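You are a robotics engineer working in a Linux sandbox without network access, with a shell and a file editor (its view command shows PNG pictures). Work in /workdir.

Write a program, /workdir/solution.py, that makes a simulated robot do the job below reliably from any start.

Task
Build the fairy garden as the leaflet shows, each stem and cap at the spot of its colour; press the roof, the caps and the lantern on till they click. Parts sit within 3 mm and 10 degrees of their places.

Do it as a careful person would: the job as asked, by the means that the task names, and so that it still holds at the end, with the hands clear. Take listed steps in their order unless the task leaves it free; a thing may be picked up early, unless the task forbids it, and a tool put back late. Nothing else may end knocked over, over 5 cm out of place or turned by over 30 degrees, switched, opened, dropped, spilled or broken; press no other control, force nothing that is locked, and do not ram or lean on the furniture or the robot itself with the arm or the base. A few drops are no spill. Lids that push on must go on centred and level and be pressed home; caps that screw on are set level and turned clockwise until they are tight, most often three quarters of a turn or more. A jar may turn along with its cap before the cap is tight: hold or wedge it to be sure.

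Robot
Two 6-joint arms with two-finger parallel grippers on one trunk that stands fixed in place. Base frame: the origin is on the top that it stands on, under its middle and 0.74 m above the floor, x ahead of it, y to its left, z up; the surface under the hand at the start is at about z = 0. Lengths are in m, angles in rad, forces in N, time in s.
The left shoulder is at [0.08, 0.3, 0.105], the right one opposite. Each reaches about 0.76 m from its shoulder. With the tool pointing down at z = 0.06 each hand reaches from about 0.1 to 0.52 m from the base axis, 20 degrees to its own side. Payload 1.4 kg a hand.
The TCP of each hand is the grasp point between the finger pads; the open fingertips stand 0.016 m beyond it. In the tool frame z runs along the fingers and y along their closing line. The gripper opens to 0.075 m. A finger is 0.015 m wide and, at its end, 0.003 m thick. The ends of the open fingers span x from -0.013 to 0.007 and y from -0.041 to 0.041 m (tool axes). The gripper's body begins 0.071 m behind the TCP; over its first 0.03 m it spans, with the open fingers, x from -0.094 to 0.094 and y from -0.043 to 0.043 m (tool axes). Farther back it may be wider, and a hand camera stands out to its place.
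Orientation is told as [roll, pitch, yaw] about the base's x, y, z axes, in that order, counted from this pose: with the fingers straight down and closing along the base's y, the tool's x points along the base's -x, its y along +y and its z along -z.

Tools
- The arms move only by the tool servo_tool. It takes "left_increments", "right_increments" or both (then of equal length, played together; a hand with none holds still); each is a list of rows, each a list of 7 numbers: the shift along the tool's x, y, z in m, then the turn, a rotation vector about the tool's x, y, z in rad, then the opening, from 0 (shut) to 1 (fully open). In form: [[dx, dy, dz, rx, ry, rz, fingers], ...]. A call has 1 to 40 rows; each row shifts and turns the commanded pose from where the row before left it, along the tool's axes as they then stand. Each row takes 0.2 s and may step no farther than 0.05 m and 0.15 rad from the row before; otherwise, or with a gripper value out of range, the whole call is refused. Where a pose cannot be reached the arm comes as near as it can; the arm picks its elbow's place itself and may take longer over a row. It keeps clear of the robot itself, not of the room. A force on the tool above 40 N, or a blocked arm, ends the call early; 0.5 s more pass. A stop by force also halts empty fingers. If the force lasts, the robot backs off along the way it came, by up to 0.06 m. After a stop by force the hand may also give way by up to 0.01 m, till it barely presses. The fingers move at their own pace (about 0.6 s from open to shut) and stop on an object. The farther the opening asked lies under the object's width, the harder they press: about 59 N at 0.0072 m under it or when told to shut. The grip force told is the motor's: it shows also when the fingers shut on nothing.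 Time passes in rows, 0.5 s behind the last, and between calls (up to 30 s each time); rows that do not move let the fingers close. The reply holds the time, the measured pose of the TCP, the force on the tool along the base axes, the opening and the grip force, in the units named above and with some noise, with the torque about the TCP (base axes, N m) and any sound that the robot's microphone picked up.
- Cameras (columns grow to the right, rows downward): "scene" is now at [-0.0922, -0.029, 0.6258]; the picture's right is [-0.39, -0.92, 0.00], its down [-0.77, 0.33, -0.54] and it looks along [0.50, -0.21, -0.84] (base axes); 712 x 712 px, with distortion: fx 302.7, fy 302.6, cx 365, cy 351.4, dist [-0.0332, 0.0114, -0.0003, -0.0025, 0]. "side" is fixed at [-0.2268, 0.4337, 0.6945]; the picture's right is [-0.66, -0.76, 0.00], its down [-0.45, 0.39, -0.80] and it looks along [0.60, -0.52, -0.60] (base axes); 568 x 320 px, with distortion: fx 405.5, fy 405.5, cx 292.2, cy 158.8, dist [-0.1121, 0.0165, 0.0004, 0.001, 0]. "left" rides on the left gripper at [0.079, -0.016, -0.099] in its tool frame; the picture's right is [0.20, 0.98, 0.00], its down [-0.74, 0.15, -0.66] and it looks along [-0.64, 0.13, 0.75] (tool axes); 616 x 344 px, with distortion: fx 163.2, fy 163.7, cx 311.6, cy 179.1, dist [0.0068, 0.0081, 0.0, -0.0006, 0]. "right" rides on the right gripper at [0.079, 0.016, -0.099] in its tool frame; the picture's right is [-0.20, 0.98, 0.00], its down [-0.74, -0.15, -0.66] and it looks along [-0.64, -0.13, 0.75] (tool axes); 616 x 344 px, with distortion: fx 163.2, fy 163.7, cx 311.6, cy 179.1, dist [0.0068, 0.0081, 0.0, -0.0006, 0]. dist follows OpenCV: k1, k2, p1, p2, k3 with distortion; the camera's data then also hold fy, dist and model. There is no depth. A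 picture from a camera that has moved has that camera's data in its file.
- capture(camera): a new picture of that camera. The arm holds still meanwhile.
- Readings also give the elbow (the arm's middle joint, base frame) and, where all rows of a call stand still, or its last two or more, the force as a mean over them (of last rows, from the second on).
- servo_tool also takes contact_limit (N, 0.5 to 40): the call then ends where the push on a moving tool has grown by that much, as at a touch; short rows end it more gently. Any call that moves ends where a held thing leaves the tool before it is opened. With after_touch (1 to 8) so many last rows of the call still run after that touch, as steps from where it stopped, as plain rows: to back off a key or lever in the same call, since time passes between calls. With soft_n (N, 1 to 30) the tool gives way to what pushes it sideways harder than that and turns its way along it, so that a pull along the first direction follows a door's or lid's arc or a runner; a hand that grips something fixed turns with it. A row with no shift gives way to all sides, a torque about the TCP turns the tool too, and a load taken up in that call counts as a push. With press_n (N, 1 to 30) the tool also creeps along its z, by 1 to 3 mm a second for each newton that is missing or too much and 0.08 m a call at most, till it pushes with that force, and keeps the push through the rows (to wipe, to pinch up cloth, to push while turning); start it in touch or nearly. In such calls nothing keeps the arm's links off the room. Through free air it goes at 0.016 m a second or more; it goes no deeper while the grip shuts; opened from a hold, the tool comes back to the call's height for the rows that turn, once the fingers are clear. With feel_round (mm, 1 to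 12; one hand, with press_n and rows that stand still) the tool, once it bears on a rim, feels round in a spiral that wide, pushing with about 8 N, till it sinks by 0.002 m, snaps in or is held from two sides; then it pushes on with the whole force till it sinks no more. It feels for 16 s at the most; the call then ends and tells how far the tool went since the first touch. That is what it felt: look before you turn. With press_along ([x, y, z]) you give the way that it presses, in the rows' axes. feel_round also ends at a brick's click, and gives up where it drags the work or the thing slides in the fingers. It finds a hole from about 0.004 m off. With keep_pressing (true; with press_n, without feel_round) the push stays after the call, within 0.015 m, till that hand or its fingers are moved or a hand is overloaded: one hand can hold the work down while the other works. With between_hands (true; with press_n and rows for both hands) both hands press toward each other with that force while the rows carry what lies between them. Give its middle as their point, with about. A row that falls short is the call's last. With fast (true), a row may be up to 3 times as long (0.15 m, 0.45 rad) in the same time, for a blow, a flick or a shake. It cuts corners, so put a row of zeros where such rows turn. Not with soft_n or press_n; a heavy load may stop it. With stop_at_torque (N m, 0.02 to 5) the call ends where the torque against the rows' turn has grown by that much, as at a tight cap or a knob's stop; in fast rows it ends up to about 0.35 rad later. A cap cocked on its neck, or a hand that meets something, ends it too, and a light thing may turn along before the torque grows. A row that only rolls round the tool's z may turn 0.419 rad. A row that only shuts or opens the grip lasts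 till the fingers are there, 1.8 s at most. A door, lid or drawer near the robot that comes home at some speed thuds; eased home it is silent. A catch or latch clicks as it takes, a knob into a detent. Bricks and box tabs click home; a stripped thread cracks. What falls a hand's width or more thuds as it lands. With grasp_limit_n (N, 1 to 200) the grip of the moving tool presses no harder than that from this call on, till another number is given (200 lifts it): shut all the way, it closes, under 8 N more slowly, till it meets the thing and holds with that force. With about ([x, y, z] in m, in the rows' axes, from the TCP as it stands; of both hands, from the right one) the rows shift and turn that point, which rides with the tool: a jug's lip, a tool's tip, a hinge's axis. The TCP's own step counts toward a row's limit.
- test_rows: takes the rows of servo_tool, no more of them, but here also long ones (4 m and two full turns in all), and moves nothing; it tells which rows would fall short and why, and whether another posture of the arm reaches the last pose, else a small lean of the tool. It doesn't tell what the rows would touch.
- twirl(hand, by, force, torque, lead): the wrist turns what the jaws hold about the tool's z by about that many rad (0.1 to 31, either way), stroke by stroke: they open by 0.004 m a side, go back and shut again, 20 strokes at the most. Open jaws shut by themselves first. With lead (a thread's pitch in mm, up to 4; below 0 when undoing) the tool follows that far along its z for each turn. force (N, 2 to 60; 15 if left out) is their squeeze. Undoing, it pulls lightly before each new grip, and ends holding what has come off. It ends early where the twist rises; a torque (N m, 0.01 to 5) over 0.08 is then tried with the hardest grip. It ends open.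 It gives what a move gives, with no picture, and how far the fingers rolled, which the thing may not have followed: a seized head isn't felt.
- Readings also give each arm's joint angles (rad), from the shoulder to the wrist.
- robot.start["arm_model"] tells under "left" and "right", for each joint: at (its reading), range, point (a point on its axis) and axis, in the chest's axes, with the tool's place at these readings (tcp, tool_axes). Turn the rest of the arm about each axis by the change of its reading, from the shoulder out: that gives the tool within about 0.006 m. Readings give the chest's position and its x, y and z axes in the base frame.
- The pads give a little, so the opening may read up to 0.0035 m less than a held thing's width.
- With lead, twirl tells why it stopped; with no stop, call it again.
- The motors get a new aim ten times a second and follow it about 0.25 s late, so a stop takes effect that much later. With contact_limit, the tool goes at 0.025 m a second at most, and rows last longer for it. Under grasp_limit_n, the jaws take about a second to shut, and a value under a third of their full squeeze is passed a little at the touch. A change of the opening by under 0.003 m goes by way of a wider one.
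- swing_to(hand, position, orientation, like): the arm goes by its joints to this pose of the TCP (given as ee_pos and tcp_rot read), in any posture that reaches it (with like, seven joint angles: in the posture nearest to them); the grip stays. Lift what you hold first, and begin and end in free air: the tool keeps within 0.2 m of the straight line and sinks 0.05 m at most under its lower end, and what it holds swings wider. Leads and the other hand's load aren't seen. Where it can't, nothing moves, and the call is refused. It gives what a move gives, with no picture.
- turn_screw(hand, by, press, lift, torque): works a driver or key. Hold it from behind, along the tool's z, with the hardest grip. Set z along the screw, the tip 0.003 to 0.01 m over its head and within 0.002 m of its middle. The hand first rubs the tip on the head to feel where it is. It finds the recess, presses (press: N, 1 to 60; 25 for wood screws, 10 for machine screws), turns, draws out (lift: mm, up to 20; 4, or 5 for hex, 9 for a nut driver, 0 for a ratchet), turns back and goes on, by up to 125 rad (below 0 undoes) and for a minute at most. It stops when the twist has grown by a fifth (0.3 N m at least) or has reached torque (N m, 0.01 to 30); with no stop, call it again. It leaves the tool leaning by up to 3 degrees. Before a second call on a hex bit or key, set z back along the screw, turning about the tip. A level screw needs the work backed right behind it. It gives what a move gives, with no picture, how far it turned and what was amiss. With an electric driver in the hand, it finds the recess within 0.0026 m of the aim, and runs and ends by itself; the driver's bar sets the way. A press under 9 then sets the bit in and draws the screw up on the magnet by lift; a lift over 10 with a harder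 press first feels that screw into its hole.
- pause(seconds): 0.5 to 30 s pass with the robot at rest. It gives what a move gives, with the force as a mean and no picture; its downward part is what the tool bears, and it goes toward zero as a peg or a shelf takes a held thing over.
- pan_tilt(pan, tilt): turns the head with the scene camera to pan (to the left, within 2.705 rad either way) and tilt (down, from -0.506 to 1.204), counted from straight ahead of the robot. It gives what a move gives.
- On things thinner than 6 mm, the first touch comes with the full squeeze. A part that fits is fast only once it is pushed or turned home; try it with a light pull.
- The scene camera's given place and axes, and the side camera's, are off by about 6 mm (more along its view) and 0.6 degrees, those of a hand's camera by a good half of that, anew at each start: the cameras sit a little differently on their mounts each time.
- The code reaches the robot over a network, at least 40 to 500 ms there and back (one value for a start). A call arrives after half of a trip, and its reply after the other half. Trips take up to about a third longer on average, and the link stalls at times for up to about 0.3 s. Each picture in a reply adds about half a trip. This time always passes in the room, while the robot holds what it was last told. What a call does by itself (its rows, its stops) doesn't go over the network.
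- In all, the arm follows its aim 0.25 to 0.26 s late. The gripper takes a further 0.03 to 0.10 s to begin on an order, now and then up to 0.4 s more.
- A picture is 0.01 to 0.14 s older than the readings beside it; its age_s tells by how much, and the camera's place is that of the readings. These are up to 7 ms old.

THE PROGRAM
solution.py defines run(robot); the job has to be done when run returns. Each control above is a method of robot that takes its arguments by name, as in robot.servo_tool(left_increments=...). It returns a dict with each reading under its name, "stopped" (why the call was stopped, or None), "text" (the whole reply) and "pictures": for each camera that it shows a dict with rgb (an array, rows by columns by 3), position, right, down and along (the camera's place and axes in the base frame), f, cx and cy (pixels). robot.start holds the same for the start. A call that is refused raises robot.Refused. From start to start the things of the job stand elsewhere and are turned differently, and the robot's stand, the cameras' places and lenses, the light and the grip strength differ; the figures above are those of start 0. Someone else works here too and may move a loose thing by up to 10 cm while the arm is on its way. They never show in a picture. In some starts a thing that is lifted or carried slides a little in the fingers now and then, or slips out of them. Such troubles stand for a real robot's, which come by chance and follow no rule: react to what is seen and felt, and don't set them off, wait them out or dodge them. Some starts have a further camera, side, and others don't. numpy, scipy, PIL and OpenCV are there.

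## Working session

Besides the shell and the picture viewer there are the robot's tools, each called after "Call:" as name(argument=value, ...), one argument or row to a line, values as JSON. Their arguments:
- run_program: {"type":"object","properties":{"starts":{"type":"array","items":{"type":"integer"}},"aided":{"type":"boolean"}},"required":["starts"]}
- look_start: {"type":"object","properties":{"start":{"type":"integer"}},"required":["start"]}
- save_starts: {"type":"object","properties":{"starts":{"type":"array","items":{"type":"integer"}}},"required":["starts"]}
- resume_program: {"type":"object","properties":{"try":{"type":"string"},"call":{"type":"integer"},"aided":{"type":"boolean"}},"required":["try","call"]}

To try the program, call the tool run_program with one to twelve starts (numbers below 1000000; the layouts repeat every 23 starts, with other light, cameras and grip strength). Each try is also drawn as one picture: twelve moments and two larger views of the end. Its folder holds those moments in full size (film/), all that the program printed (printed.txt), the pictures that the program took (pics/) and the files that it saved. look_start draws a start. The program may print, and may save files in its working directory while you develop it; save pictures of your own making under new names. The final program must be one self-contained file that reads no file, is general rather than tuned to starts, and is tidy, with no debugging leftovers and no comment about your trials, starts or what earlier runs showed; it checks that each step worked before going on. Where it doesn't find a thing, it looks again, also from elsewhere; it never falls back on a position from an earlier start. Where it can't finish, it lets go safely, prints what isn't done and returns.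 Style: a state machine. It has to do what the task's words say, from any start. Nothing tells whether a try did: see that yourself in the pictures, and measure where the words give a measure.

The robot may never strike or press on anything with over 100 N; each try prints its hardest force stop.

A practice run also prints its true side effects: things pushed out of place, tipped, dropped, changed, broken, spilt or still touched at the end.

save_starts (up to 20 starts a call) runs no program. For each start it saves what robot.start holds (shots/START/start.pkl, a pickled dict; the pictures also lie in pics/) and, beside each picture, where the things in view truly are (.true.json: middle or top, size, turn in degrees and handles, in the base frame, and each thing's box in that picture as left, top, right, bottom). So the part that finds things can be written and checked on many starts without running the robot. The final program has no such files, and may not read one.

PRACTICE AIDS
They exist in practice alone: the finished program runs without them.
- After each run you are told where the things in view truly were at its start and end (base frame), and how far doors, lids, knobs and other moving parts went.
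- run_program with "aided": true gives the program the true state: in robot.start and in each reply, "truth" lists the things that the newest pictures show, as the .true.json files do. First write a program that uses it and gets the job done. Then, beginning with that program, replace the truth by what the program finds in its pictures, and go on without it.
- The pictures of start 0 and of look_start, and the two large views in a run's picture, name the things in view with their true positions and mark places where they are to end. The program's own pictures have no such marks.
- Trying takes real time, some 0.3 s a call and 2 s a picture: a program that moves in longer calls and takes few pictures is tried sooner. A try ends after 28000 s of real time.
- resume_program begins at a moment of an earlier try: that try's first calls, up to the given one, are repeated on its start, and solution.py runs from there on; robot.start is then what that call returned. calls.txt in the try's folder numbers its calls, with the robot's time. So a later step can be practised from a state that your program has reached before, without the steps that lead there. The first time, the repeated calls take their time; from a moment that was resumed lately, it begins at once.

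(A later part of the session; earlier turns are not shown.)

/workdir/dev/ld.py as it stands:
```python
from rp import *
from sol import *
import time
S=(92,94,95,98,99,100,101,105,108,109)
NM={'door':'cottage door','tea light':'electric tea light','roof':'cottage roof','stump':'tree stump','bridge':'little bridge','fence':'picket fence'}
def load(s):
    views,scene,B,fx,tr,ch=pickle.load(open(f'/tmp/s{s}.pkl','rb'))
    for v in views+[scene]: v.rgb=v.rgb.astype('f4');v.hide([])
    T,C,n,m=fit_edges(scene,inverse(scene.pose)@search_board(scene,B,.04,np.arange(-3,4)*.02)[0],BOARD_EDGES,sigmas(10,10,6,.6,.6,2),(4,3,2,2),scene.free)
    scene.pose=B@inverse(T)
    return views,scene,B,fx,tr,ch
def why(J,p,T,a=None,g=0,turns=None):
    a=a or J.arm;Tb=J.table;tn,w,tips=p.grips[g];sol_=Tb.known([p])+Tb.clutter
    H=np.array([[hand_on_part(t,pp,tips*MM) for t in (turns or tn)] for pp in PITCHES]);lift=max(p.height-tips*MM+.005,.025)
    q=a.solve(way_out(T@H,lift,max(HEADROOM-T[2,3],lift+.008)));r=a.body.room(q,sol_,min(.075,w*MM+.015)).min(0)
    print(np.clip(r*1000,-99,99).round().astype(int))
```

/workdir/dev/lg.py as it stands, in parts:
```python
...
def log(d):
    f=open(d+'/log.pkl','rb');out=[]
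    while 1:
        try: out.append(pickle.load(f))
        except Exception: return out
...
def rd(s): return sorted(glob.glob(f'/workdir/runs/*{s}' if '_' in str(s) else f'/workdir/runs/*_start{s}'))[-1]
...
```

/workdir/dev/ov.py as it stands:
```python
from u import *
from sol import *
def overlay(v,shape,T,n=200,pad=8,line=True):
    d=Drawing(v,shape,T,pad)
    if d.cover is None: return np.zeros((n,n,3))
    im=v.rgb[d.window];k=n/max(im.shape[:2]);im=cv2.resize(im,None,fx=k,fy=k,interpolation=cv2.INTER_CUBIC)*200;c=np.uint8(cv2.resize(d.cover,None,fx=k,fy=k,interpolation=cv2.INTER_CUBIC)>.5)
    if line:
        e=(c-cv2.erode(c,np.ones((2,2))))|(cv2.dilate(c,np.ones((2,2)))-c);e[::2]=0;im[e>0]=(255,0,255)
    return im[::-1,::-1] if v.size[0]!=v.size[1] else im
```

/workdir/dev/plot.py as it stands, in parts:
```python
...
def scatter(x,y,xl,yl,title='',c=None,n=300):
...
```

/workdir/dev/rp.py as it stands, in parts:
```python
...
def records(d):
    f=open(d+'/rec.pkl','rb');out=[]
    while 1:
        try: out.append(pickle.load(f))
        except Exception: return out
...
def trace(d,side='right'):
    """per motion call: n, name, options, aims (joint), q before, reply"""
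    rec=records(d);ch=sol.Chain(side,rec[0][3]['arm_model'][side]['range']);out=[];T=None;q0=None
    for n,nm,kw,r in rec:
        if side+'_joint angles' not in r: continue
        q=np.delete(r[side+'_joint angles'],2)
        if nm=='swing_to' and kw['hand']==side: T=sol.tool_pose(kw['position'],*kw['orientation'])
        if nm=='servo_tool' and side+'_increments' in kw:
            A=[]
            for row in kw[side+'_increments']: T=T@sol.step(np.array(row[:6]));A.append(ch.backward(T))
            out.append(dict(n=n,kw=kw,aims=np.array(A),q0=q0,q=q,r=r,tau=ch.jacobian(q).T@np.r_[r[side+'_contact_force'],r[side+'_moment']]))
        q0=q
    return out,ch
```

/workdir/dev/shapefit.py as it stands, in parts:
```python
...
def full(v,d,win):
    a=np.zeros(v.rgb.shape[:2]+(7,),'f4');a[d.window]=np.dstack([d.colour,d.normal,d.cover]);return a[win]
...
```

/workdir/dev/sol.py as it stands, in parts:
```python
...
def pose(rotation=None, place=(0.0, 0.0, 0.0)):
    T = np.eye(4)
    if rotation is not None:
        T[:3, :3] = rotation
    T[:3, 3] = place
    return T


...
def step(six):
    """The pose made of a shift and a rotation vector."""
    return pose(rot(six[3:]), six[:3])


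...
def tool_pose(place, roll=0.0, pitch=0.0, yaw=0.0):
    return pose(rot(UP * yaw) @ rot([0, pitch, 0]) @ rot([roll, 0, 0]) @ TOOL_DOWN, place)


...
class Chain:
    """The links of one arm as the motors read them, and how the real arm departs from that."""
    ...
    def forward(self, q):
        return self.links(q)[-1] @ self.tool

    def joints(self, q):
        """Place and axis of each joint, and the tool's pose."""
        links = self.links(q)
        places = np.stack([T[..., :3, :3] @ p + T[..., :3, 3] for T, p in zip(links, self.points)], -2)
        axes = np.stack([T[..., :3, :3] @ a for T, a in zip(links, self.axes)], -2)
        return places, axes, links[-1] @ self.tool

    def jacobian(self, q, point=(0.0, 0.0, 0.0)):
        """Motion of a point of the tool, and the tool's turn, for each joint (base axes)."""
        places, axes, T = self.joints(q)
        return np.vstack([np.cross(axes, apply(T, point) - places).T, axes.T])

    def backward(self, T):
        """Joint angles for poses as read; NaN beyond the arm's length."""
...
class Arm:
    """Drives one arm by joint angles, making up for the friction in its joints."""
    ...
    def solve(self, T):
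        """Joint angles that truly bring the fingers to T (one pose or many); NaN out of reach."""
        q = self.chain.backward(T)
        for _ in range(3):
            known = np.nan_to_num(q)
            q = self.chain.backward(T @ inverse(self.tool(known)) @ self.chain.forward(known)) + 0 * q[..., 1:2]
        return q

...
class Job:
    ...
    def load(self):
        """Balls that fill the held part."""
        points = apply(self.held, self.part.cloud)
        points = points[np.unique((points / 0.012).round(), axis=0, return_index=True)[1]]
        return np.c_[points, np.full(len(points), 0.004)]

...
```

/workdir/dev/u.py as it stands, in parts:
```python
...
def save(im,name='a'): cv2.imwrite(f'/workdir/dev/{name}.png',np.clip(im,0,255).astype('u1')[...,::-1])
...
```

```bash
cd /workdir/dev; export OMP_NUM_THREADS=1 OPENBLAS_NUM_THREADS=1; cat > t23.py <<'E'
from lg import *
np.set_printoptions(precision=1,suppress=True,linewidth=160)
for s in ('015_start1',):
    L=log(rd(s))
    for e in L:
        if e['tag']=='rep': print(e['v'],e['e']*1000)
        if e['tag']=='drift': print(e['v'],e['t']/[80,80,80,10,10,10]*1000)
E
python t23.py; head -c 1500 ../runs/015_start1/calls.txt
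```

```text
A [-2.1 -5.9 -4.1  7.1 -1.4  2.2]
A [-2.  -2.1 -4.3  6.3 -0.8 -0.7]
A [-2.1 -1.4 -4.3  6.   1.4  1.3]
A [-1.1 -3.8 -5.6  7.   2.1 -3.8]
A [-2.5 -4.4 -4.4  8.6 -0.9 -3.5]
A [-2.  -4.9 -4.3  7.   2.1 -1.1]
A [ 0.4 -3.6 -9.6 10.8 -0.6 -0.5]
A [ 0.8 -7.6 -2.2  8.3  0.2 -0.3]
B [-3.9 -2.7 -4.5  4.9 -2.6 -3.1]
B [-1.2 -4.9 -4.5  7.1 -2.7 -0.3]
B [-4.3 -4.6 -4.   6.8 -2.6 -5.3]
B [-4.5 -1.5 -6.1  8.3 -4.  -5.4]
B [-5.  -2.9 -4.5  7.2 -3.  -4.7]
B [-7.5 -4.4 -4.4  8.7 -5.2 -5.9]
B [-6.5 -0.9 -9.4 12.1 -4.5 -5.4]
B [-8.1 -4.  -5.9 10.3 -6.3 -7.2]
C [-2.2 -8.2  2.9 -2.  -2.7 -5.2]
C [-0.8 -8.3  2.9 -2.  -2.6 -3.6]
C [-2.5 -8.3  2.2 -0.5 -2.6 -5.4]
C [-3.  -8.6  2.6  0.8 -3.9 -5.7]
C [-2.4 -8.   1.7  2.2 -4.4 -3.4]
C [-2.1 -8.3  1.3  2.  -4.3 -2.3]
C [-2.  -8.5  0.9  2.2 -4.3 -3.2]
C [-2.7 -9.   1.   2.2 -2.4 -3.5]
(0.15, 36, 2) [[ -1.8   0.5  -8.2 -59.6   8.5  -1.4]
 [  3.9  -3.4 -15.1 -80.  -17.9   4.4]
 [  1.5  -2.1 -10.  -56.7  -7.7   1.7]]
(0.004, 36, 2) [[ -2.    1.4  -9.4 -75.2  11.3  -1.1]
 [ -1.6   0.1   0.   -2.1   8.7  -3.3]
 [ -0.1  -1.8  -6.  -33.3  -3.5  -2.9]]
(0.004, 2, 25) [[ -1.1   2.1   2.1   1.5   6.6 -10.2]
 [ -1.1   5.6   7.8  10.8   5.2   3. ]
 [ -0.5   0.9   0.9  -0.6   2.9   0.4]]
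1 1.2 s swing_to
2 5.0 s servo_tool
3 8.0 s servo_tool
4 9.8 s servo_tool
5 10.6 s swing_to
6 12.4 s servo_tool
7 14.1 s servo_tool
8 15.9 s servo_tool
9 17.7 s servo_tool
10 19.5 s servo_tool
11 21.3 s servo_tool
12 23.1 s servo_tool
13 24.9 s servo_tool
14 26.6 s servo_tool
15 28.4 s servo_tool
16 30.2 s servo_tool
17 32.0 s servo_tool
18 33.8 s servo_tool
19 35.6 s servo_tool
20 37.4 s servo_tool
21 39.2 s servo_tool
22 41.0 s servo_tool
23 42.8 s servo_tool
24 44.5 s servo_tool
25 46.3 s servo_tool
26 48.1 s servo_tool
27 49.9 s servo_tool
28 51.7 s servo_tool
29 53.5 s servo_tool
30 54.3 s swing_to
31 56.0 s servo_tool
32 57.8 s servo_tool
33 59.6 s servo_tool
34 61.4 s servo_tool
35 63.2 s servo_tool
36 65.0 s servo_tool
37 66.8 s servo_tool
38 68.5 s servo_tool
39 70.3 s servo_tool
40 72.1 s servo_tool
41 73.9 s servo_tool
42 75.7 s servo_tool
43 77.5 s servo_tool
44 79.3 s servo_tool
45 81.0 s servo_tool
46 82.8 s servo_tool
47 84.7 s servo_tool
48 86.5 s servo_tool
49 88.3 s servo_tool
50 90.1 s servo_tool
51 91.9 s servo_tool
52 93.6 s servo_tool
53 95.4 s servo_tool
54 97.2 s servo_tool
55 98.0 s swing_to
56 100.0 s servo_tool
57 102.0 s servo_tool
58 103.9 s servo_tool
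59 105.9 s servo_tool
60 107.9 s servo_tool
61 109.9 s servo_tool
62 111.9 s servo_tool
63 113.9 s servo_tool
64 115.9 s servo_tool
65 117.9 s servo_tool
66 119.8 s servo_tool
67 121.8 s servo_tool
68 123.8 s servo_tool
69 125.8 s servo_tool
70 127.8 s servo_tool
71 129.8 s servo_tool
72 131.8 s ser
```

```bash
cd /workdir/dev; export OMP_NUM_THREADS=1 OPENBLAS_NUM_THREADS=1; cat > t23.py <<'E'
from lg import *
from rp import records
import sol
np.set_printoptions(precision=2,suppress=True,linewidth=160)
K=np.array([80,80,80,10,10,10])
def run(rec,mode,side='right'):
    ch=sol.Chain(side,rec[0][3]['arm_model'][side]['range']);out=[];T=None;M=None
    for n,nm,kw,r in rec:
        if side+'_joint angles' not in r: continue
        q=np.delete(r[side+'_joint angles'],2)
        if nm=='swing_to' and kw['hand']==side: T=sol.tool_pose(kw['position'],*kw['orientation'])
        if nm=='servo_tool' and side+'_increments' in kw:
            rows=np.array(kw[side+'_increments'])[:,:6]
            if mode[0]=='r': rows=np.c_[rows[:,:3].round(mode[1]),rows[:,3:].round(mode[2])]
            D=np.eye(4)
            for row in rows: D=D@sol.step(row)
            if mode[0]=='m':
                N=M@D
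                T=sol.pose(N[:3,:3]@M[:3,:3].T@T[:3,:3] if mode[1] else T[:3,:3]@D[:3,:3],T[:3,3]+N[:3,3]-M[:3,3])
            else: T=T@D
            if not r['stopped'] and 'out of reach' not in r['text']:
                out.append(q-ch.jacobian(q).T@np.r_[r[side+'_contact_force'],r[side+'_moment']]/K-ch.backward(T))
        M=sol.tool_pose(r[side+'_ee_pos'],*r[side+'_tcp_rot'])
    return np.array(out)*1000
for s in ('015_start1','015_start4','014_start94','014_start4','014_start92'):
    rec=records(rd(s));print(s)
    for mode in (('n',),('r',3,3),('r',4,4),('r',4,3),('r',3,9),('m',0),('m',1)):
        d=run(rec,mode);print(mode,1.48*np.nanmedian(abs(d),0))
E
python t23.py
```

```text
015_start1
('n',) [ 3.12  5.34  8.   59.08 10.44  4.6 ]
('r', 3, 3) [ 9.7   8.09 22.79 59.31 14.56 15.36]
('r', 4, 4) [ 3.21  7.08  7.57 59.75 10.6   4.96]
('r', 4, 3) [ 4.43  6.86  7.81 59.72 13.26  5.26]
('r', 3, 9) [15.01  8.92 23.29 58.63 11.42 17.63]
('m', 0) [ 3.2   5.4   8.33 58.5  10.3   4.77]
('m', 1) [ 3.14  5.48  8.4  58.48 10.83  4.65]
015_start4
('n',) [ 2.8   4.69  7.92 45.37 11.73  5.29]
('r', 3, 3) [12.07 12.74 16.47 40.6  13.08 13.57]
('r', 4, 4) [ 2.99  5.51  7.86 43.68 11.87  5.23]
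('r', 4, 3) [ 3.78  5.53  7.95 42.79 12.83  6.2 ]
('r', 3, 9) [14.96 14.28 17.96 41.64 13.6  16.26]
('m', 0) [ 2.79  4.69  7.88 45.35 11.73  5.28]
('m', 1) [ 2.78  4.71  7.88 45.37 11.75  5.52]
014_start94
('n',) [ 3.46  6.32 12.23 66.78 12.66  6.53]
('r', 3, 3) [ 18.99  65.14 102.84 116.41  48.06  21.37]
('r', 4, 4) [ 3.12  7.6  10.   68.02 12.7   5.99]
('r', 4, 3) [14.03 16.36 35.32 56.28 50.29 21.55]
('r', 3, 9) [ 12.04  80.47 138.75 135.35  13.81  14.92]
('m', 0) [ 23.55  61.12  22.96 133.86  14.71  25.05]
('m', 1) [ 21.26  86.75  29.58 111.94  54.96  44.96]
014_start4
('n',) [ 4.2   6.52 11.07 62.49 13.72  9.16]
('r', 3, 3) [ 17.21 125.33 298.34 194.83  22.41  25.94]
('r', 4, 4) [ 3.47  8.74 10.1  61.49 14.66  7.14]
('r', 4, 3) [ 7.36 22.36 22.49 68.94 20.83 14.18]
('r', 3, 9) [ 24.29 115.65 283.95 184.33  15.85  26.29]
('m', 0) [20.62 50.56 23.74 78.1  15.68 19.46]
('m', 1) [ 16.3   47.38  64.34 121.96  32.34  22.48]
014_start92
('n',) [  4.98  11.93  28.43 111.27  14.38  10.49]
('r', 3, 3) [112.35  73.66 238.27 135.78  23.78  48.99]
('r', 4, 4) [  3.7   18.2   12.64 115.15  14.56   6.84]
('r', 4, 3) [  9.33  27.48  17.66 127.15  23.06  34.79]
('r', 3, 9) [114.5   75.48 245.39 146.95  15.72 113.58]
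('m', 0) [ 27.66  32.54  20.93 109.22  16.55  28.12]
('m', 1) [ 26.27  23.21  47.53 102.    24.89  50.06]
```

```bash
cd /workdir/dev; export OMP_NUM_THREADS=1 OPENBLAS_NUM_THREADS=1; cat > t23.py <<'E'
from lg import *
from rp import records
import sol
np.set_printoptions(precision=2,suppress=True,linewidth=160)
K=np.array([80,80,80,10,10,10])
def run(rec,mode,side='right'):
    ch=sol.Chain(side,rec[0][3]['arm_model'][side]['range']);out=[];T=None;q0=None
    for n,nm,kw,r in rec:
        if side+'_joint angles' not in r: continue
        q=np.delete(r[side+'_joint angles'],2)
        if nm=='swing_to' and kw['hand']==side: T=sol.tool_pose(kw['position'],*kw['orientation'])
        if nm=='servo_tool' and side+'_increments' in kw:
            rows=np.array(kw[side+'_increments'])[:,:6]
            if mode[0]=='r': rows=np.c_[rows[:,:3].round(mode[1]),rows[:,3:].round(mode[2])]
            D=np.eye(4)
            for row in rows: D=D@sol.step(row)
            T=T@D
            if not r['stopped'] and 'out of reach' not in r['text']:
                out.append([q-ch.jacobian(q).T@np.r_[r[side+'_contact_force'],r[side+'_moment']]/K-ch.backward(T),np.where(abs(q-q0)>.05,q-ch.backward(T),np.nan)])
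        q0=q
    return np.array(out)*1000
if __name__=='__main__':
  for s in ('014_start94','014_start4','014_start92','014_start11'):
    rec=records(rd(s));print(s)
    for mode in (('n',),('r',4,4),('r',4,9),('r',9,4),('r',5,5)):
        d=run(rec,mode);print(mode,*1.48*np.nanmedian(abs(d),0))
E
python t23.py
```

```text
014_start94
('n',) [ 3.46  6.32 12.23 66.78 12.66  6.53] [ 5.65 11.18 11.02 12.4   3.84  4.69]
('r', 4, 4) [ 3.12  7.6  10.   68.02 12.7   5.99] [ 5.43  9.24  9.99 12.58  4.94  5.39]
('r', 4, 9) [ 3.42  6.87 11.25 67.1  13.    6.05] [ 4.99  8.99 10.02 13.06  3.87  5.45]
('r', 9, 4) [ 3.31  6.95 10.55 67.52 12.79  6.52] [ 5.49 10.1  10.75 12.58  4.98  4.38]
('r', 5, 5) [ 3.49  6.33 12.41 66.86 12.68  6.56] [ 5.59 11.22 11.14 12.8   4.06  4.83]
014_start4
('n',) [ 4.2   6.52 11.07 62.49 13.72  9.16] [ 5.8   8.87 10.44  8.29  4.47  8.62]
('r', 4, 4) [ 3.47  8.74 10.1  61.49 14.66  7.14] [ 5.19  7.31 10.51  7.71  4.02  7.74]
('r', 4, 9) [ 3.52  8.03 10.14 61.51 13.79  7.82] [ 6.1   6.74 10.34  8.16  4.46  8.18]
('r', 9, 4) [ 4.35  7.25 10.33 62.81 14.3   7.58] [6.49 7.48 9.43 8.06 3.44 5.61]
('r', 5, 5) [ 4.1   6.63 10.84 62.42 13.76  8.92] [ 5.56  8.95 10.32  8.15  4.38  8.3 ]
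014_start92
('n',) [  4.98  11.93  28.43 111.27  14.38  10.49] [ 8.02 13.51 18.09 10.53  7.91  7.93]
('r', 4, 4) [  3.7   18.2   12.64 115.15  14.56   6.84] [4.63 9.66 9.16 9.74 8.1  6.17]
('r', 4, 9) [  3.56  17.74  13.   114.82  14.77   6.87] [4.14 9.82 9.49 9.64 8.11 6.08]
('r', 9, 4) [  4.83  12.23  26.78 112.69  14.29   9.87] [ 7.57 13.3  17.49 10.41  7.82  8.69]
('r', 5, 5) [  5.3   11.44  30.   110.43  14.19  11.11] [ 8.33 13.48 19.42 10.48  7.99  7.91]
014_start11
('n',) [ 8.4   6.56 10.68 60.02 27.28 16.96] [ 5.37 13.08 12.49 13.58  5.27  7.89]
('r', 4, 4) [ 5.38  8.39  9.93 58.59 30.45  7.72] [ 4.29 11.02 10.35  8.77  5.53  6.89]
('r', 4, 9) [ 5.46  8.93  9.77 58.33 30.59  7.61] [ 4.02 10.61 10.45  9.51  5.62  6.33]
('r', 9, 4) [ 8.61  6.81 10.76 60.13 27.27 17.27] [ 5.66 12.91 12.18 13.27  5.52  8.49]
('r', 5, 5) [ 7.86  6.66 10.68 59.86 27.41 16.18] [ 5.4  13.1  12.58 13.71  5.24  7.85]
```

```bash
cd /workdir/dev; export OMP_NUM_THREADS=1 OPENBLAS_NUM_THREADS=1; cat > t24.py <<'E'
from t23 import *
np.set_printoptions(precision=0,suppress=True,linewidth=200)
for s in ('014_start4','014_start92'):
    rec=records(rd(s));print(s,[n for n,nm,_,_ in rec if nm=='swing_to'])
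    a,b=run(rec,('n',))[:,0],run(rec,('r',4,4))[:,0]
    for i in range(0,len(a),100): print(i,np.nanmedian(a[i:i+100],0),np.nanmedian(b[i:i+100],0))
E
python t24.py
```

```text
014_start4 [1, 3, 1080]
0 [-0.  1. -1. -9. -2.  1.] [-2. -1.  1. -9. -1.  0.]
100 [  2.   1.   1.  10. -10.   4.] [ -3.   0.   4.   8. -11.   1.]
200 [ 0.  0.  0.  9. -3. -2.] [-1. -0.  3.  5. -2. -1.]
300 [ -2.  -2.  -5. -16.   3.  -6.] [ -0.  -4.   2. -19.   6.  -2.]
400 [-3. -1. -3. -2.  4. -4.] [-2. -3.  4. -6.  8. -0.]
500 [ -3.   3.  -4. -20.   3.  -4.] [ -0.  -3.   3. -22.   7.   2.]
600 [-5.  1. -1. -5. 12. -7.] [ 0. -3.  4. -7. 15.  3.]
700 [-6.  0. -1. -9. 11. -6.] [  1.  -3.   3. -10.  16.   2.]
800 [ 3.  1.  6. 28. -4.  2.] [ 2.  6.  4. 23. -5.  2.]
900 [-0.  2.  7. 49.  2. -5.] [-0. 11.  3. 43.  2. -6.]
1000 [  1.   4.  13.  70.  -1. -11.] [  0.  15.   6.  67.  -1. -11.]
014_start92 [1, 3, 1616, 1876]
0 [-1.  3.  4. 27.  2. -1.] [-1.  4.  2. 27.  2. -1.]
100 [-3.  5. 15. 69. 11. -9.] [-0. 10. 10. 70. 12. -5.]
200 [-2.  9. 19. 99. 10. -6.] [  2.  15.  10. 103.  11.  -3.]
300 [ -1.   9.  24. 114.   3.  -1.] [  1.  17.  10. 121.   4.  -0.]
400 [  0.   8.  33. 128.  -2.  12.] [  0.  19.  15. 134.  -2.  11.]
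500 [  3.   4.  31. 114.  -8.   7.] [  1.  18.  11. 120.  -7.   2.]
600 [  3.   0.  33. 120. -12.   8.] [ -1.  16.  13. 125. -12.   2.]
700 [ -2.  -2.  31. 111.   5.  -2.] [  1.  16.  13. 115.   5.   1.]
800 [ -4.   2.  32. 132.   9.  -8.] [  2.  23.   9. 136.  11.  -1.]
900 [ -8.   4.  25.  85.   5. -12.] [ 4. 18.  6. 87.  8. -0.]
1000 [-6.  0. 27. 87.  9. -7.] [ 2. 19.  2. 95. 11.  1.]
1100 [-11.  -1.  17.  46.   7.  -8.] [ 3.  9.  2. 53. 11.  5.]
1200 [ 1.  0. -3.  5.  6.  0.] [1. 0. 0. 2. 7. 1.]
1300 [  0.   1.  -7. -16.   4.  -3.] [  1.  -2.  -6. -13.   5.  -3.]
1400 [ -1.  -0.  -4. -17.   8.  -4.] [ -0.  -4.  -0. -17.   8.  -4.]
1500 [ 0.  0. -3. -2.  2.  1.] [-0. -2.  1. -2.  1. -1.]
```

```bash
cd /workdir/dev; export OMP_NUM_THREADS=1 OPENBLAS_NUM_THREADS=1; sed -i 's/T=T@sol.step(np.array(row\[:6\]));A.append/T=T@sol.step(np.array(row[:6]).round(4));A.append/' rp.py; cat > t25.py <<'E'
from lg import *
from rp import trace
np.set_printoptions(precision=1,suppress=True,linewidth=200)
def grav(ch,q):
    places, axes, T = ch.joints(q)
    weight = (places[..., 4, :] + 0.3 * (T[..., :3, 3] - places[..., 4, :]))[..., None, :] - places
    return 15 * (axes[..., 1] * weight[..., 0] - axes[..., 0] * weight[..., 1])
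for s in ('014_start94','014_start4','014_start92','014_start11','014_start1','014_start19'):
    tr,ch=trace(rd(s));print(s)
    tr=[t for t in tr if len(t['aims'])>3 and not t['r']['stopped'] and 'out of' not in t['r']['text'] and np.isfinite(t['aims']).all() and abs(t['aims'][-2]-t['aims'][-4]).max()<.002 and abs(t['aims'][-1]-t['aims'][-2]).max()>.005]
    for j in range(6):
        X=[];y=[]
        for t in tr:
            A=np.r_[[t['q0']],t['aims']][:,j];lead=A[-2]-A[-1];st=A[-4]-A[-5]
            if abs(lead)>.9*sol.Arm.DRAG[j] and (t['q'][j]-t['q0'][j])*np.sign(lead)>.015 and st*lead>0:
                s_=np.sign(lead);g=grav(ch,t['q'])[j]
                X.append([s_,1,g,s_*abs(g),s_*min(abs(st),.02)/.02]);y.append((A[-2]-t['q'][j])*1000)
        X=np.array(X);y=np.array(y)
        out=f'J{j+1} n{len(y):4d}'
        for k in (2,3,5):
            f=least_squares(lambda p:np.r_[X[:,:k]@p-y,p*.05],np.zeros(k),loss='soft_l1',f_scale=2);out+=f'  {f.x} r{1.48*np.median(abs(f.fun[:-k])):.1f}'
        print(out,' g',np.percentile(X[:,2],[5,95]))
E
python t25.py
```

```text
014_start94
J1 n  55  [ 7.1 -0.2] r4.6  [ 7.1 -0.2  0. ] r4.6  [ 4.3 -0.   0.   0.   3.2] r4.4  g [0. 0.]
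J2 n 137  [15.4 -0.5] r6.9  [15.7  2.4 -0.7] r6.7  [ 2.   2.7 -1.2  3.8 -1.9] r4.6  g [2.2 6.7]
J3 n 196  [18.7 -2.1] r6.5  [18.7  2.1 -1.1] r6.3  [ 3.2  2.8 -1.3  3.5  2.3] r5.7  g [3.3 4.6]
J4 n 197  [18.1 -1.3] r5.6  [18.1 -1.3 -0.3] r5.7  [ 8.5 -1.4 -0.7  4.3  8.8] r5.2  g [-0.4  0.9]
J5 n  52  [13.6  1.7] r3.4  [ 13.3   1.6 -12.8] r3.1  [10.1  1.4 -4.5  1.8  6. ] r4.0  g [-0.3  0.2]
J6 n  62  [15.5 -0.7] r4.8  [15.5 -0.7 -9.3] r4.6  [ 5.3 -0.6 29.4 58.1 10.6] r4.9  g [-0.  0.]
014_start4
J1 n  63  [6.7 1.4] r5.2  [6.7 1.4 0. ] r5.2  [ 9.5  1.3  0.   0.  -3.1] r4.4  g [0. 0.]
J2 n 147  [17.6  0.2] r5.8  [17.9  2.1 -0.4] r5.9  [ 3.5  1.1 -0.6  3.7 -1.7] r4.3  g [2.3 5.8]
J3 n 202  [17.9 -5.2] r6.3  [17.9 -5.3  0. ] r6.3  [12.1 -5.7  0.1  1.5 -0. ] r6.2  g [3.6 4.7]
J4 n 208  [14.5  0.4] r5.3  [14.5  0.7 -1.2] r5.5  [ 6.6  0.6 -0.5  4.8  7.2] r4.6  g [-0.2  1. ]
J5 n  52  [14.5 -0.1] r3.5  [ 14.1   0.  -10.5] r3.4  [11.  -0.  -7.7  0.4  5.6] r2.8  g [-0.1  0.3]
J6 n  67  [18.3 -1.1] r4.3  [ 18.1  -1.1 -30.5] r4.4  [ 15.9  -1.1 -25.1  -2.7   3. ] r4.0  g [-0.  0.]
014_start92
J1 n  52  [ 4.6 -0.9] r3.8  [ 4.6 -0.9  0. ] r3.8  [ 7.7 -0.6  0.   0.  -3.5] r3.6  g [0. 0.]
J2 n 173  [17.9 -2.8] r6.6  [19.2 10.5 -2.7] r6.3  [-0.8 -0.5 -0.6  4.5 -2. ] r3.9  g [2.3 6.3]
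J3 n 156  [19.1 -4.2] r5.8  [19.1 -2.5 -0.4] r5.8  [ 6.   1.1 -1.3  3.6 -1.1] r5.7  g [3.5 4.4]
J4 n 155  [16.4 -0.2] r5.0  [16.2  0.3 -5.1] r4.9  [ 7.3  0.  -3.9  4.9  8.3] r4.9  g [-0.2  0.7]
J5 n  42  [16.9  0.9] r3.9  [16.7  1.2 -8.1] r3.6  [11.9  0.9  6.   8.1  7.3] r2.7  g [-0.1  0.2]
J6 n  54  [16.4 -0.1] r3.7  [ 16.2  -0.2 -27.9] r3.6  [ 11.8  -0.1 -27.1 -13.2   6. ] r3.3  g [-0.  0.]
014_start11
J1 n  49  [ 7.5 -1.2] r5.1  [ 7.5 -1.2  0. ] r5.1  [ 6.1 -1.2  0.   0.   1.7] r3.6  g [0. 0.]
J2 n 114  [17.4 -0.9] r6.7  [19.3  8.2 -2.1] r5.6  [ 7.8  0.4 -0.6  3.  -4. ] r4.5  g [2.  7.1]
J3 n 143  [17.6 -2.7] r6.5  [17.6 -4.1  0.3] r6.7  [19.6 -4.7  0.4  0.2 -2.9] r6.8  g [3.5 4.8]
J4 n 137  [16.  -0.7] r4.7  [15.7  0.5 -3.7] r5.0  [ 6.4  0.  -3.1  1.   9.4] r4.6  g [-0.3  1. ]
J5 n  49  [14.2 -1.3] r4.7  [14.1 -1.4 -4.6] r4.7  [10.3 -1.  -2.   4.8  6.4] r3.3  g [-0.2  0.3]
J6 n  52  [18.3 -0.2] r3.8  [18.2 -0.2 -6.3] r3.8  [15.  -0.2  1.5 16.1  3.3] r3.8  g [-0.1  0. ]
014_start1
J1 n  54  [7.2 0.9] r3.3  [7.2 0.9 0. ] r3.3  [6.1 0.8 0.  0.  1.2] r3.0  g [0. 0.]
J2 n 172  [15.6  0.6] r4.8  [16.6  4.7 -1.1] r4.8  [ 2.  -1.1 -0.4  4.  -1.2] r3.9  g [2.  5.7]
J3 n 197  [18.  -2.5] r4.2  [18.   2.2 -1.2] r4.2  [ 6.7  2.2 -1.2  2.4  1.9] r4.2  g [3.4 4.6]
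J4 n 191  [17.8 -1.1] r3.3  [17.7 -0.9 -0.9] r3.2  [ 9.  -1.1 -0.6  3.7  8.1] r3.3  g [-0.3  0.9]
J5 n  47  [15.   1.8] r2.7  [14.7  1.8 -9.3] r2.0  [12.7  1.5 -6.2  2.1  2.9] r2.2  g [-0.2  0.3]
J6 n  61  [16.6  0.1] r4.0  [ 16.6   0.  -25.8] r4.3  [ 13.9   0.  -24.6   2.5   3.3] r3.9  g [-0.   0.1]
014_start19
J1 n  60  [8.4 1.2] r3.9  [8.4 1.2 0. ] r3.9  [ 9.4  1.1  0.   0.  -1.1] r3.6  g [0. 0.]
J2 n 140  [18.   0.2] r7.9  [18.2  3.1 -0.6] r8.1  [-1.7  3.  -0.9  4.4  1.6] r4.9  g [2.1 6.4]
J3 n 194  [17.4 -4.5] r6.3  [17.4 -5.3  0.2] r6.3  [10.8 -5.8  0.5  0.4  5.4] r6.3  g [3.7 4.7]
J4 n 190  [15.5  0.4] r5.0  [15.4  1.3 -3. ] r4.6  [ 6.4  1.1 -2.9  3.5  8.6] r4.8  g [-0.1  1. ]
J5 n  53  [18.3  2.2] r4.1  [ 18.    2.5 -10. ] r4.4  [ 14.    2.3 -11.2  -0.5   6. ] r2.8  g [-0.1  0.3]
J6 n  69  [16.8  2.7] r3.4  [ 16.7   2.5 -18.4] r3.5  [ 12.6   2.4 -29.2 -45.3   5.2] r3.3  g [-0.1  0. ]
```

```bash
cd /workdir/dev; export OMP_NUM_THREADS=1 OPENBLAS_NUM_THREADS=1; cat plot.py | head -20; cat > t26.py <<'E'
from lg import *
from rp import trace
from plot import *
np.set_printoptions(precision=1,suppress=True,linewidth=200)
def grav(ch,q):
    places, axes, T = ch.joints(q)
    weight = (places[..., 4, :] + 0.3 * (T[..., :3, 3] - places[..., 4, :]))[..., None, :] - places
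    return 15 * (axes[..., 1] * weight[..., 0] - axes[..., 0] * weight[..., 1])
D=[]
for si,s in enumerate(('014_start94','014_start4','014_start92','014_start11','014_start1','014_start19')):
    tr,ch=trace(rd(s))
    tr=[t for t in tr if len(t['aims'])>4 and not t['r']['stopped'] and 'out of' not in t['r']['text'] and np.isfinite(t['aims']).all() and abs(t['aims'][-2]-t['aims'][-4]).max()<.002 and abs(t['aims'][-1]-t['aims'][-2]).max()>.005]
    for j in range(6):
        for t in tr:
            A=np.r_[[t['q0']],t['aims']][:,j];lead=A[-2]-A[-1];st=A[-4]-A[-5]
            if abs(lead)>.9*sol.Arm.DRAG[j] and (t['q'][j]-t['q0'][j])*np.sign(lead)>.015 and st*lead>0:
                s_=np.sign(lead);D.append([si,j,t['n'],s_,grav(ch,t['q'])[j],st*1000,(A[-2]-t['q'][j])*1000,t['q'][j],ch.forward(t['q'])[2,3]])
D=np.array(D);np.save('/tmp/D.npy',D)
E
python t26.py
```

```text
import numpy as np,cv2
def scatter(x,y,xl,yl,title='',c=None,n=300):
    im=np.full((n,n,3),255,'u1');f=lambda a,b:(int((a-xl[0])/(xl[1]-xl[0])*n),int(n-(b-yl[0])/(yl[1]-yl[0])*n))
    st=lambda l:min(s for s in(.1,.2,.5,1,2,5,10,20,50,100,200,500) if (l[1]-l[0])/s<=13)
    for a in np.arange(np.ceil(xl[0]/st(xl))*st(xl),xl[1],st(xl)): cv2.line(im,f(a,yl[0]),f(a,yl[1]),(120,)*3 if abs(a)<1e-9 else (225,)*3);cv2.putText(im,'%g'%round(a,2),(f(a,0)[0]-6,n-3),0,.28,(0,0,0))
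    for b in np.arange(np.ceil(yl[0]/st(yl))*st(yl),yl[1],st(yl)): cv2.line(im,f(xl[0],b),f(xl[1],b),(120,)*3 if abs(b)<1e-9 else (225,)*3);cv2.putText(im,'%g'%round(b,2),(1,f(0,b)[1]+3),0,.28,(0,0,0))
    C=[(220,0,0),(0,150,0),(0,0,230),(200,140,0),(160,0,180),(0,160,180),(0,0,0),(120,120,120),(255,100,150),(100,200,0),(90,50,0),(0,80,120)]
    for i,(a,b) in enumerate(zip(x,y)): cv2.circle(im,f(np.clip(a,*xl),np.clip(b,*yl)),1+(len(x)<150),C[0 if c is None else int(c[i])%12],-1)
    cv2.putText(im,title,(25,12),0,.42,(0,0,0));return im
```

```bash
cd /workdir/dev; cat > t27.py <<'E'
from plot import *
D=np.load('/tmp/D.npy');rows=[]
for j in (0,1,2,3,4):
    d=D[D[:,1]==j]
    rows.append(np.vstack([scatter(d[:,5],d[:,6],(-60,60),(-40,40),f'J{j+1} lag vs last step',d[:,0]),scatter(d[:,2],d[:,6],(0,1500),(-40,40),'vs call',d[:,0]),scatter(d[:,4],d[:,6],(-1,7) if j<3 else (-.5,1.2),(-40,40),'vs g',d[:,0])]))
cv2.imwrite('a.png',np.hstack(rows)[...,::-1])
E
python t27.py
```

```text
(no output)
```

View /workdir/dev/a.png

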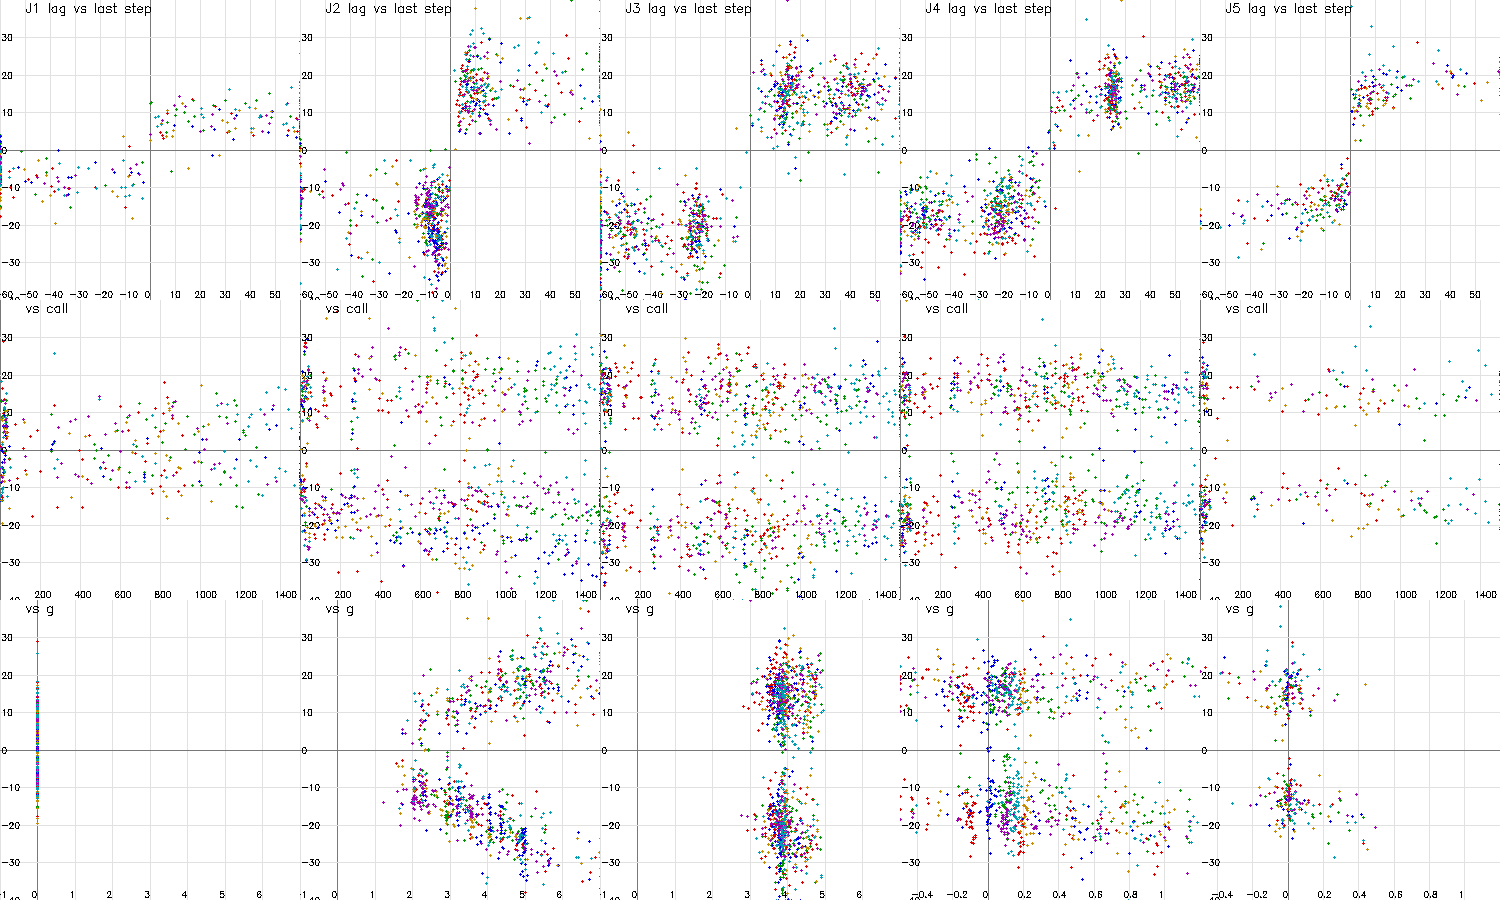

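```bash
cd /workdir/dev; cat > t27.py <<'E'
import numpy as np
np.set_printoptions(precision=2,suppress=True,linewidth=200)
D=np.load('/tmp/D.npy');R={}
for j in range(6):
    d=D[D[:,1]==j];s=d[:,3];g=d[:,4]
    X=np.c_[s,s*abs(g),g,s*np.minimum(abs(d[:,5]),20)/20];y=d[:,6];w=np.ones(len(y))
    for _ in range(5):
        p=np.linalg.solve((X.T*w)@X+np.diag([0,1,1,0]),(X.T*w)@y);r=y-X@p;w=1/(1+(r/8)**2)
    print(j+1,p,1.48*np.median(abs(r)))
    for row,x in zip(d,r): R.setdefault((row[0],row[2]),np.full(6,np.nan))[j]=x if abs(x)<20 else np.nan
keys=sorted(R);M=np.array([R[k] for k in keys])
def c(a,b):
    ok=np.isfinite(a+b);return np.corrcoef(a[ok],b[ok])[0,1] if ok.sum()>10 else np.nan
print(np.array([[c(M[:,i],M[:,j]) for i in range(6)] for j in range(6)]))
n=np.array([k[1] for k in keys])
for lo,hi in((1,1),(2,3),(4,7),(8,20),(21,60),(61,200)):
    a,b=np.nonzero((n[None]-n[:,None]>=lo)&(n[None]-n[:,None]<=hi)&(np.array(keys)[:,0][None]==np.array(keys)[:,0][:,None]))
    print(lo,hi,len(a),np.array([c(M[a,j],M[b,j]) for j in range(6)]))
E
python t27.py
```

```text
1 [ 7.81  0.    0.   -0.99] 4.446316817665526
2 [ 2.85  3.76 -0.53 -1.78] 4.4048922837838065
3 [ 8.63  1.87 -0.86  2.31] 5.823333455803844
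4 [ 7.58  3.39 -1.5   8.29] 4.808466248660036
5 [11.1   1.31 -3.74  6.52] 3.598678353860085
6 [12.99  1.02 -3.8   4.73] 4.365644217322455
[[ 1.   -0.04 -0.01  0.03  0.31  0.57]
 [-0.04  1.   -0.64  0.31  0.06 -0.05]
 [-0.01 -0.64  1.   -0.67  0.07  0.05]
 [ 0.03  0.31 -0.67  1.   -0.04 -0.01]
 [ 0.31  0.06  0.07 -0.04  1.    0.33]
 [ 0.57 -0.05  0.05 -0.01  0.33  1.  ]]
1 1 350 [ nan 0.45 0.3  0.32  nan  nan]
2 3 756 [0.16 0.25 0.14 0.19 0.1  0.15]
4 7 1139 [ 0.02  0.13  0.13  0.13 -0.03  0.05]
8 20 3248 [-0.07  0.16  0.12  0.14  0.01  0.05]
21 60 7210 [-0.02  0.14  0.12  0.12  0.28  0.07]
61 200 21457 [0.04 0.07 0.07 0.07 0.21 0.06]
```

```bash
cd /workdir/dev; cat mkds.py t22.py ld.py ov.py u.py; ls -la /tmp/*.pkl; df -h /workdir | tail -1; du -sh ../runs
```

```text
# dataset of views per handled part
from lg import *
import copy
def slim(v):
    w=View.__new__(View);w.__dict__.update(v.__dict__);w.rgb=v.rgb.astype('f2');w.bare=v.bare.astype('f2');w.depth=v.depth.astype('f2');w.free=w.grid=None;return w
def fat(w):
    v=copy.copy(w);v.rgb=w.rgb.astype('f4');v.bare=w.bare.astype('f4');v.depth=w.depth.astype('f4');v.free=np.float32(v.depth==FAR)
    k=(*v.focal,*v.centre,*v.dist)
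    if k not in View.grids: View.grids[k]=np.float32(v.rays(np.indices(v.size).T))
    v.grid=View.grids[k];return v
if __name__=='__main__':
  for s in sys.argv[1:]:
    out=[];st={}
    def hook(tag,k,l,n):
        if tag=='state': st['s']=k['state']
        if tag=='grasp':
            J=l['self'];out.append(dict(name=k['name'],call=n,G=k,hand=l['arm'].hand,above=slim(J.views[0]),grasp=slim(l['view']),carry=[],goal=l['part'].goal,roll=l['grip'].roll,probes=[]))
        if not out: return
        e=out[-1]
        if tag=='sight':
            J=l['self'];v=l['view'];keep=v.depth,v.free;J.table.unhide(v,J.part);w=slim(v);v.depth,v.free=keep;w.board=k['board']
            if st['s']=='carry': e['carry'].append(w)
            if st['s']=='insert':
                if st.pop('probed',0): e['after']=w;e['probes'][-1].update(cam=w.pose,board=w.board)
                else: e.setdefault('hover',w)
            if st['s']=='release': e['verify']=w
        if tag=='probe': e['probes'].append(k);st['probed']=1
    replay(rd(s),hook);pickle.dump(out,open(f'/tmp/ds_{s}.pkl','wb'))
from mkds import *
rows={}
for f in sorted(glob.glob('/tmp/ds_*')):
    for e in pickle.load(open(f,'rb')):
        if not e['probes']: continue
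        p=e['probes'][-1];held=inverse(e['G']['tool'])@e['G']['T'];tool=p['cam']@e['hand']
        if p['board'] is None: s='noboard'
        elif p['sunk']<.0028: s='-'
        else:
            d=(p['board']@e['goal'])[:3,3]-(tool@held)[:3,3];y=unit(tool[:3,1]*[1,1,0]);x=np.cross(UP,y);s='%.1f,%.1f'%(d@x*1000,d@y*1000)
        rows.setdefault(e['name'],[]).append(f"{f[17:-4]}:{s}({len(e['probes'])})")
for k,v in rows.items(): print(k,*v)
from rp import *
from sol import *
import time
S=(92,94,95,98,99,100,101,105,108,109)
NM={'door':'cottage door','tea light':'electric tea light','roof':'cottage roof','stump':'tree stump','bridge':'little bridge','fence':'picket fence'}
def load(s):
    views,scene,B,fx,tr,ch=pickle.load(open(f'/tmp/s{s}.pkl','rb'))
    for v in views+[scene]: v.rgb=v.rgb.astype('f4');v.hide([])
    T,C,n,m=fit_edges(scene,inverse(scene.pose)@search_board(scene,B,.04,np.arange(-3,4)*.02)[0],BOARD_EDGES,sigmas(10,10,6,.6,.6,2),(4,3,2,2),scene.free)
    scene.pose=B@inverse(T)
    return views,scene,B,fx,tr,ch
def why(J,p,T,a=None,g=0,turns=None):
    a=a or J.arm;Tb=J.table;tn,w,tips=p.grips[g];sol_=Tb.known([p])+Tb.clutter
    H=np.array([[hand_on_part(t,pp,tips*MM) for t in (turns or tn)] for pp in PITCHES]);lift=max(p.height-tips*MM+.005,.025)
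    q=a.solve(way_out(T@H,lift,max(HEADROOM-T[2,3],lift+.008)));r=a.body.room(q,sol_,min(.075,w*MM+.015)).min(0)
    print(np.clip(r*1000,-99,99).round().astype(int))
from u import *
from sol import *
def overlay(v,shape,T,n=200,pad=8,line=True):
    d=Drawing(v,shape,T,pad)
    if d.cover is None: return np.zeros((n,n,3))
    im=v.rgb[d.window];k=n/max(im.shape[:2]);im=cv2.resize(im,None,fx=k,fy=k,interpolation=cv2.INTER_CUBIC)*200;c=np.uint8(cv2.resize(d.cover,None,fx=k,fy=k,interpolation=cv2.INTER_CUBIC)>.5)
    if line:
        e=(c-cv2.erode(c,np.ones((2,2))))|(cv2.dilate(c,np.ones((2,2)))-c);e[::2]=0;im[e>0]=(255,0,255)
    return im[::-1,::-1] if v.size[0]!=v.size[1] else im
import pickle,cv2,numpy as np,json,glob
from scipy.spatial.transform import Rotation as Rot
np.set_printoptions(precision=4,suppress=True,linewidth=170)
def start(s): return pickle.load(open(f'/workdir/shots/{s}/start.pkl','rb'))
def truth(s):
    seen={}
    for f in glob.glob(f'/workdir/shots/{s}/pics/*.true.json'):
        for t in json.load(open(f))['things']: seen[(t['name'],tuple(t['centre']))]=t
    return list(seen.values())
def K(p): return np.array([[p['f'],0,p['cx']],[0,p['fy'],p['cy']],[0,0,1]])
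def RR(p): return np.array([p['right'],p['down'],p['along']]).T
def ray(p,uv):
    x=cv2.undistortPoints(np.array([[uv]],float),K(p),np.array(p['dist']))[0,0]
    d=RR(p)@np.r_[x,1]; return d/np.linalg.norm(d)
def tri(obs):
    A=np.zeros((3,3));b=np.zeros(3)
    for p,uv in obs:
        d=ray(p,uv);M=np.eye(3)-np.outer(d,d);A+=M;b+=M@p['position']
    return np.linalg.solve(A,b)
def onz(p,uv,z):
    d=ray(p,uv); return p['position']+d*(z-p['position'][2])/d[2]
def grid(ims,n):
    ims=list(ims)
    h=max(i.shape[0] for i in ims);w=max(i.shape[1] for i in ims)
    ims=[cv2.copyMakeBorder(np.ascontiguousarray(i),0,h-i.shape[0],0,w-i.shape[1],0) for i in ims]
    while len(ims)%n: ims.append(ims[0]*0)
    return np.vstack([np.hstack(ims[i:i+n]) for i in range(0,len(ims),n)])
def save(im,name='a'): cv2.imwrite(f'/workdir/dev/{name}.png',np.clip(im,0,255).astype('u1')[...,::-1])
def last(n=1): return sorted(glob.glob('/workdir/runs/*'),key=lambda s:int(s.split('/')[-1].split('_')[0]))[-n]
-rw-r--r-- 1 agent agent 256599383 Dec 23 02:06 /tmp/ds_014_start1.pkl
-rw-r--r-- 1 agent agent 171773472 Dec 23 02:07 /tmp/ds_014_start11.pkl
-rw-r--r-- 1 agent agent 231157837 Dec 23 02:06 /tmp/ds_014_start19.pkl
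-rw-r--r-- 1 agent agent 273563854 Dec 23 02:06 /tmp/ds_014_start4.pkl
-rw-r--r-- 1 agent agent 176062362 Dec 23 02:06 /tmp/ds_014_start92.pkl
-rw-r--r-- 1 agent agent 262937181 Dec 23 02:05 /tmp/ds_014_start94.pkl
-rw-r--r-- 1 agent agent  43381158 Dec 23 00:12 /tmp/s100.pkl
-rw-r--r-- 1 agent agent  43381121 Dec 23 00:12 /tmp/s101.pkl
-rw-r--r-- 1 agent agent  43381121 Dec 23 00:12 /tmp/s105.pkl
-rw-r--r-- 1 agent agent  43381158 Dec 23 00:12 /tmp/s108.pkl
-rw-r--r-- 1 agent agent  43381121 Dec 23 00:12 /tmp/s109.pkl
-rw-r--r-- 1 agent agent  43381158 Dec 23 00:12 /tmp/s92.pkl
-rw-r--r-- 1 agent agent  43381121 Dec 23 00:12 /tmp/s94.pkl
-rw-r--r-- 1 agent agent  43381158 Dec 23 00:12 /tmp/s95.pkl
-rw-r--r-- 1 agent agent  43381158 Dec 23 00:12 /tmp/s98.pkl
-rw-r--r-- 1 agent agent  43381121 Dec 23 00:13 /tmp/s99.pkl
/dev/vda        252G  5.5G   76G   7% /
1.9G	../runs
```

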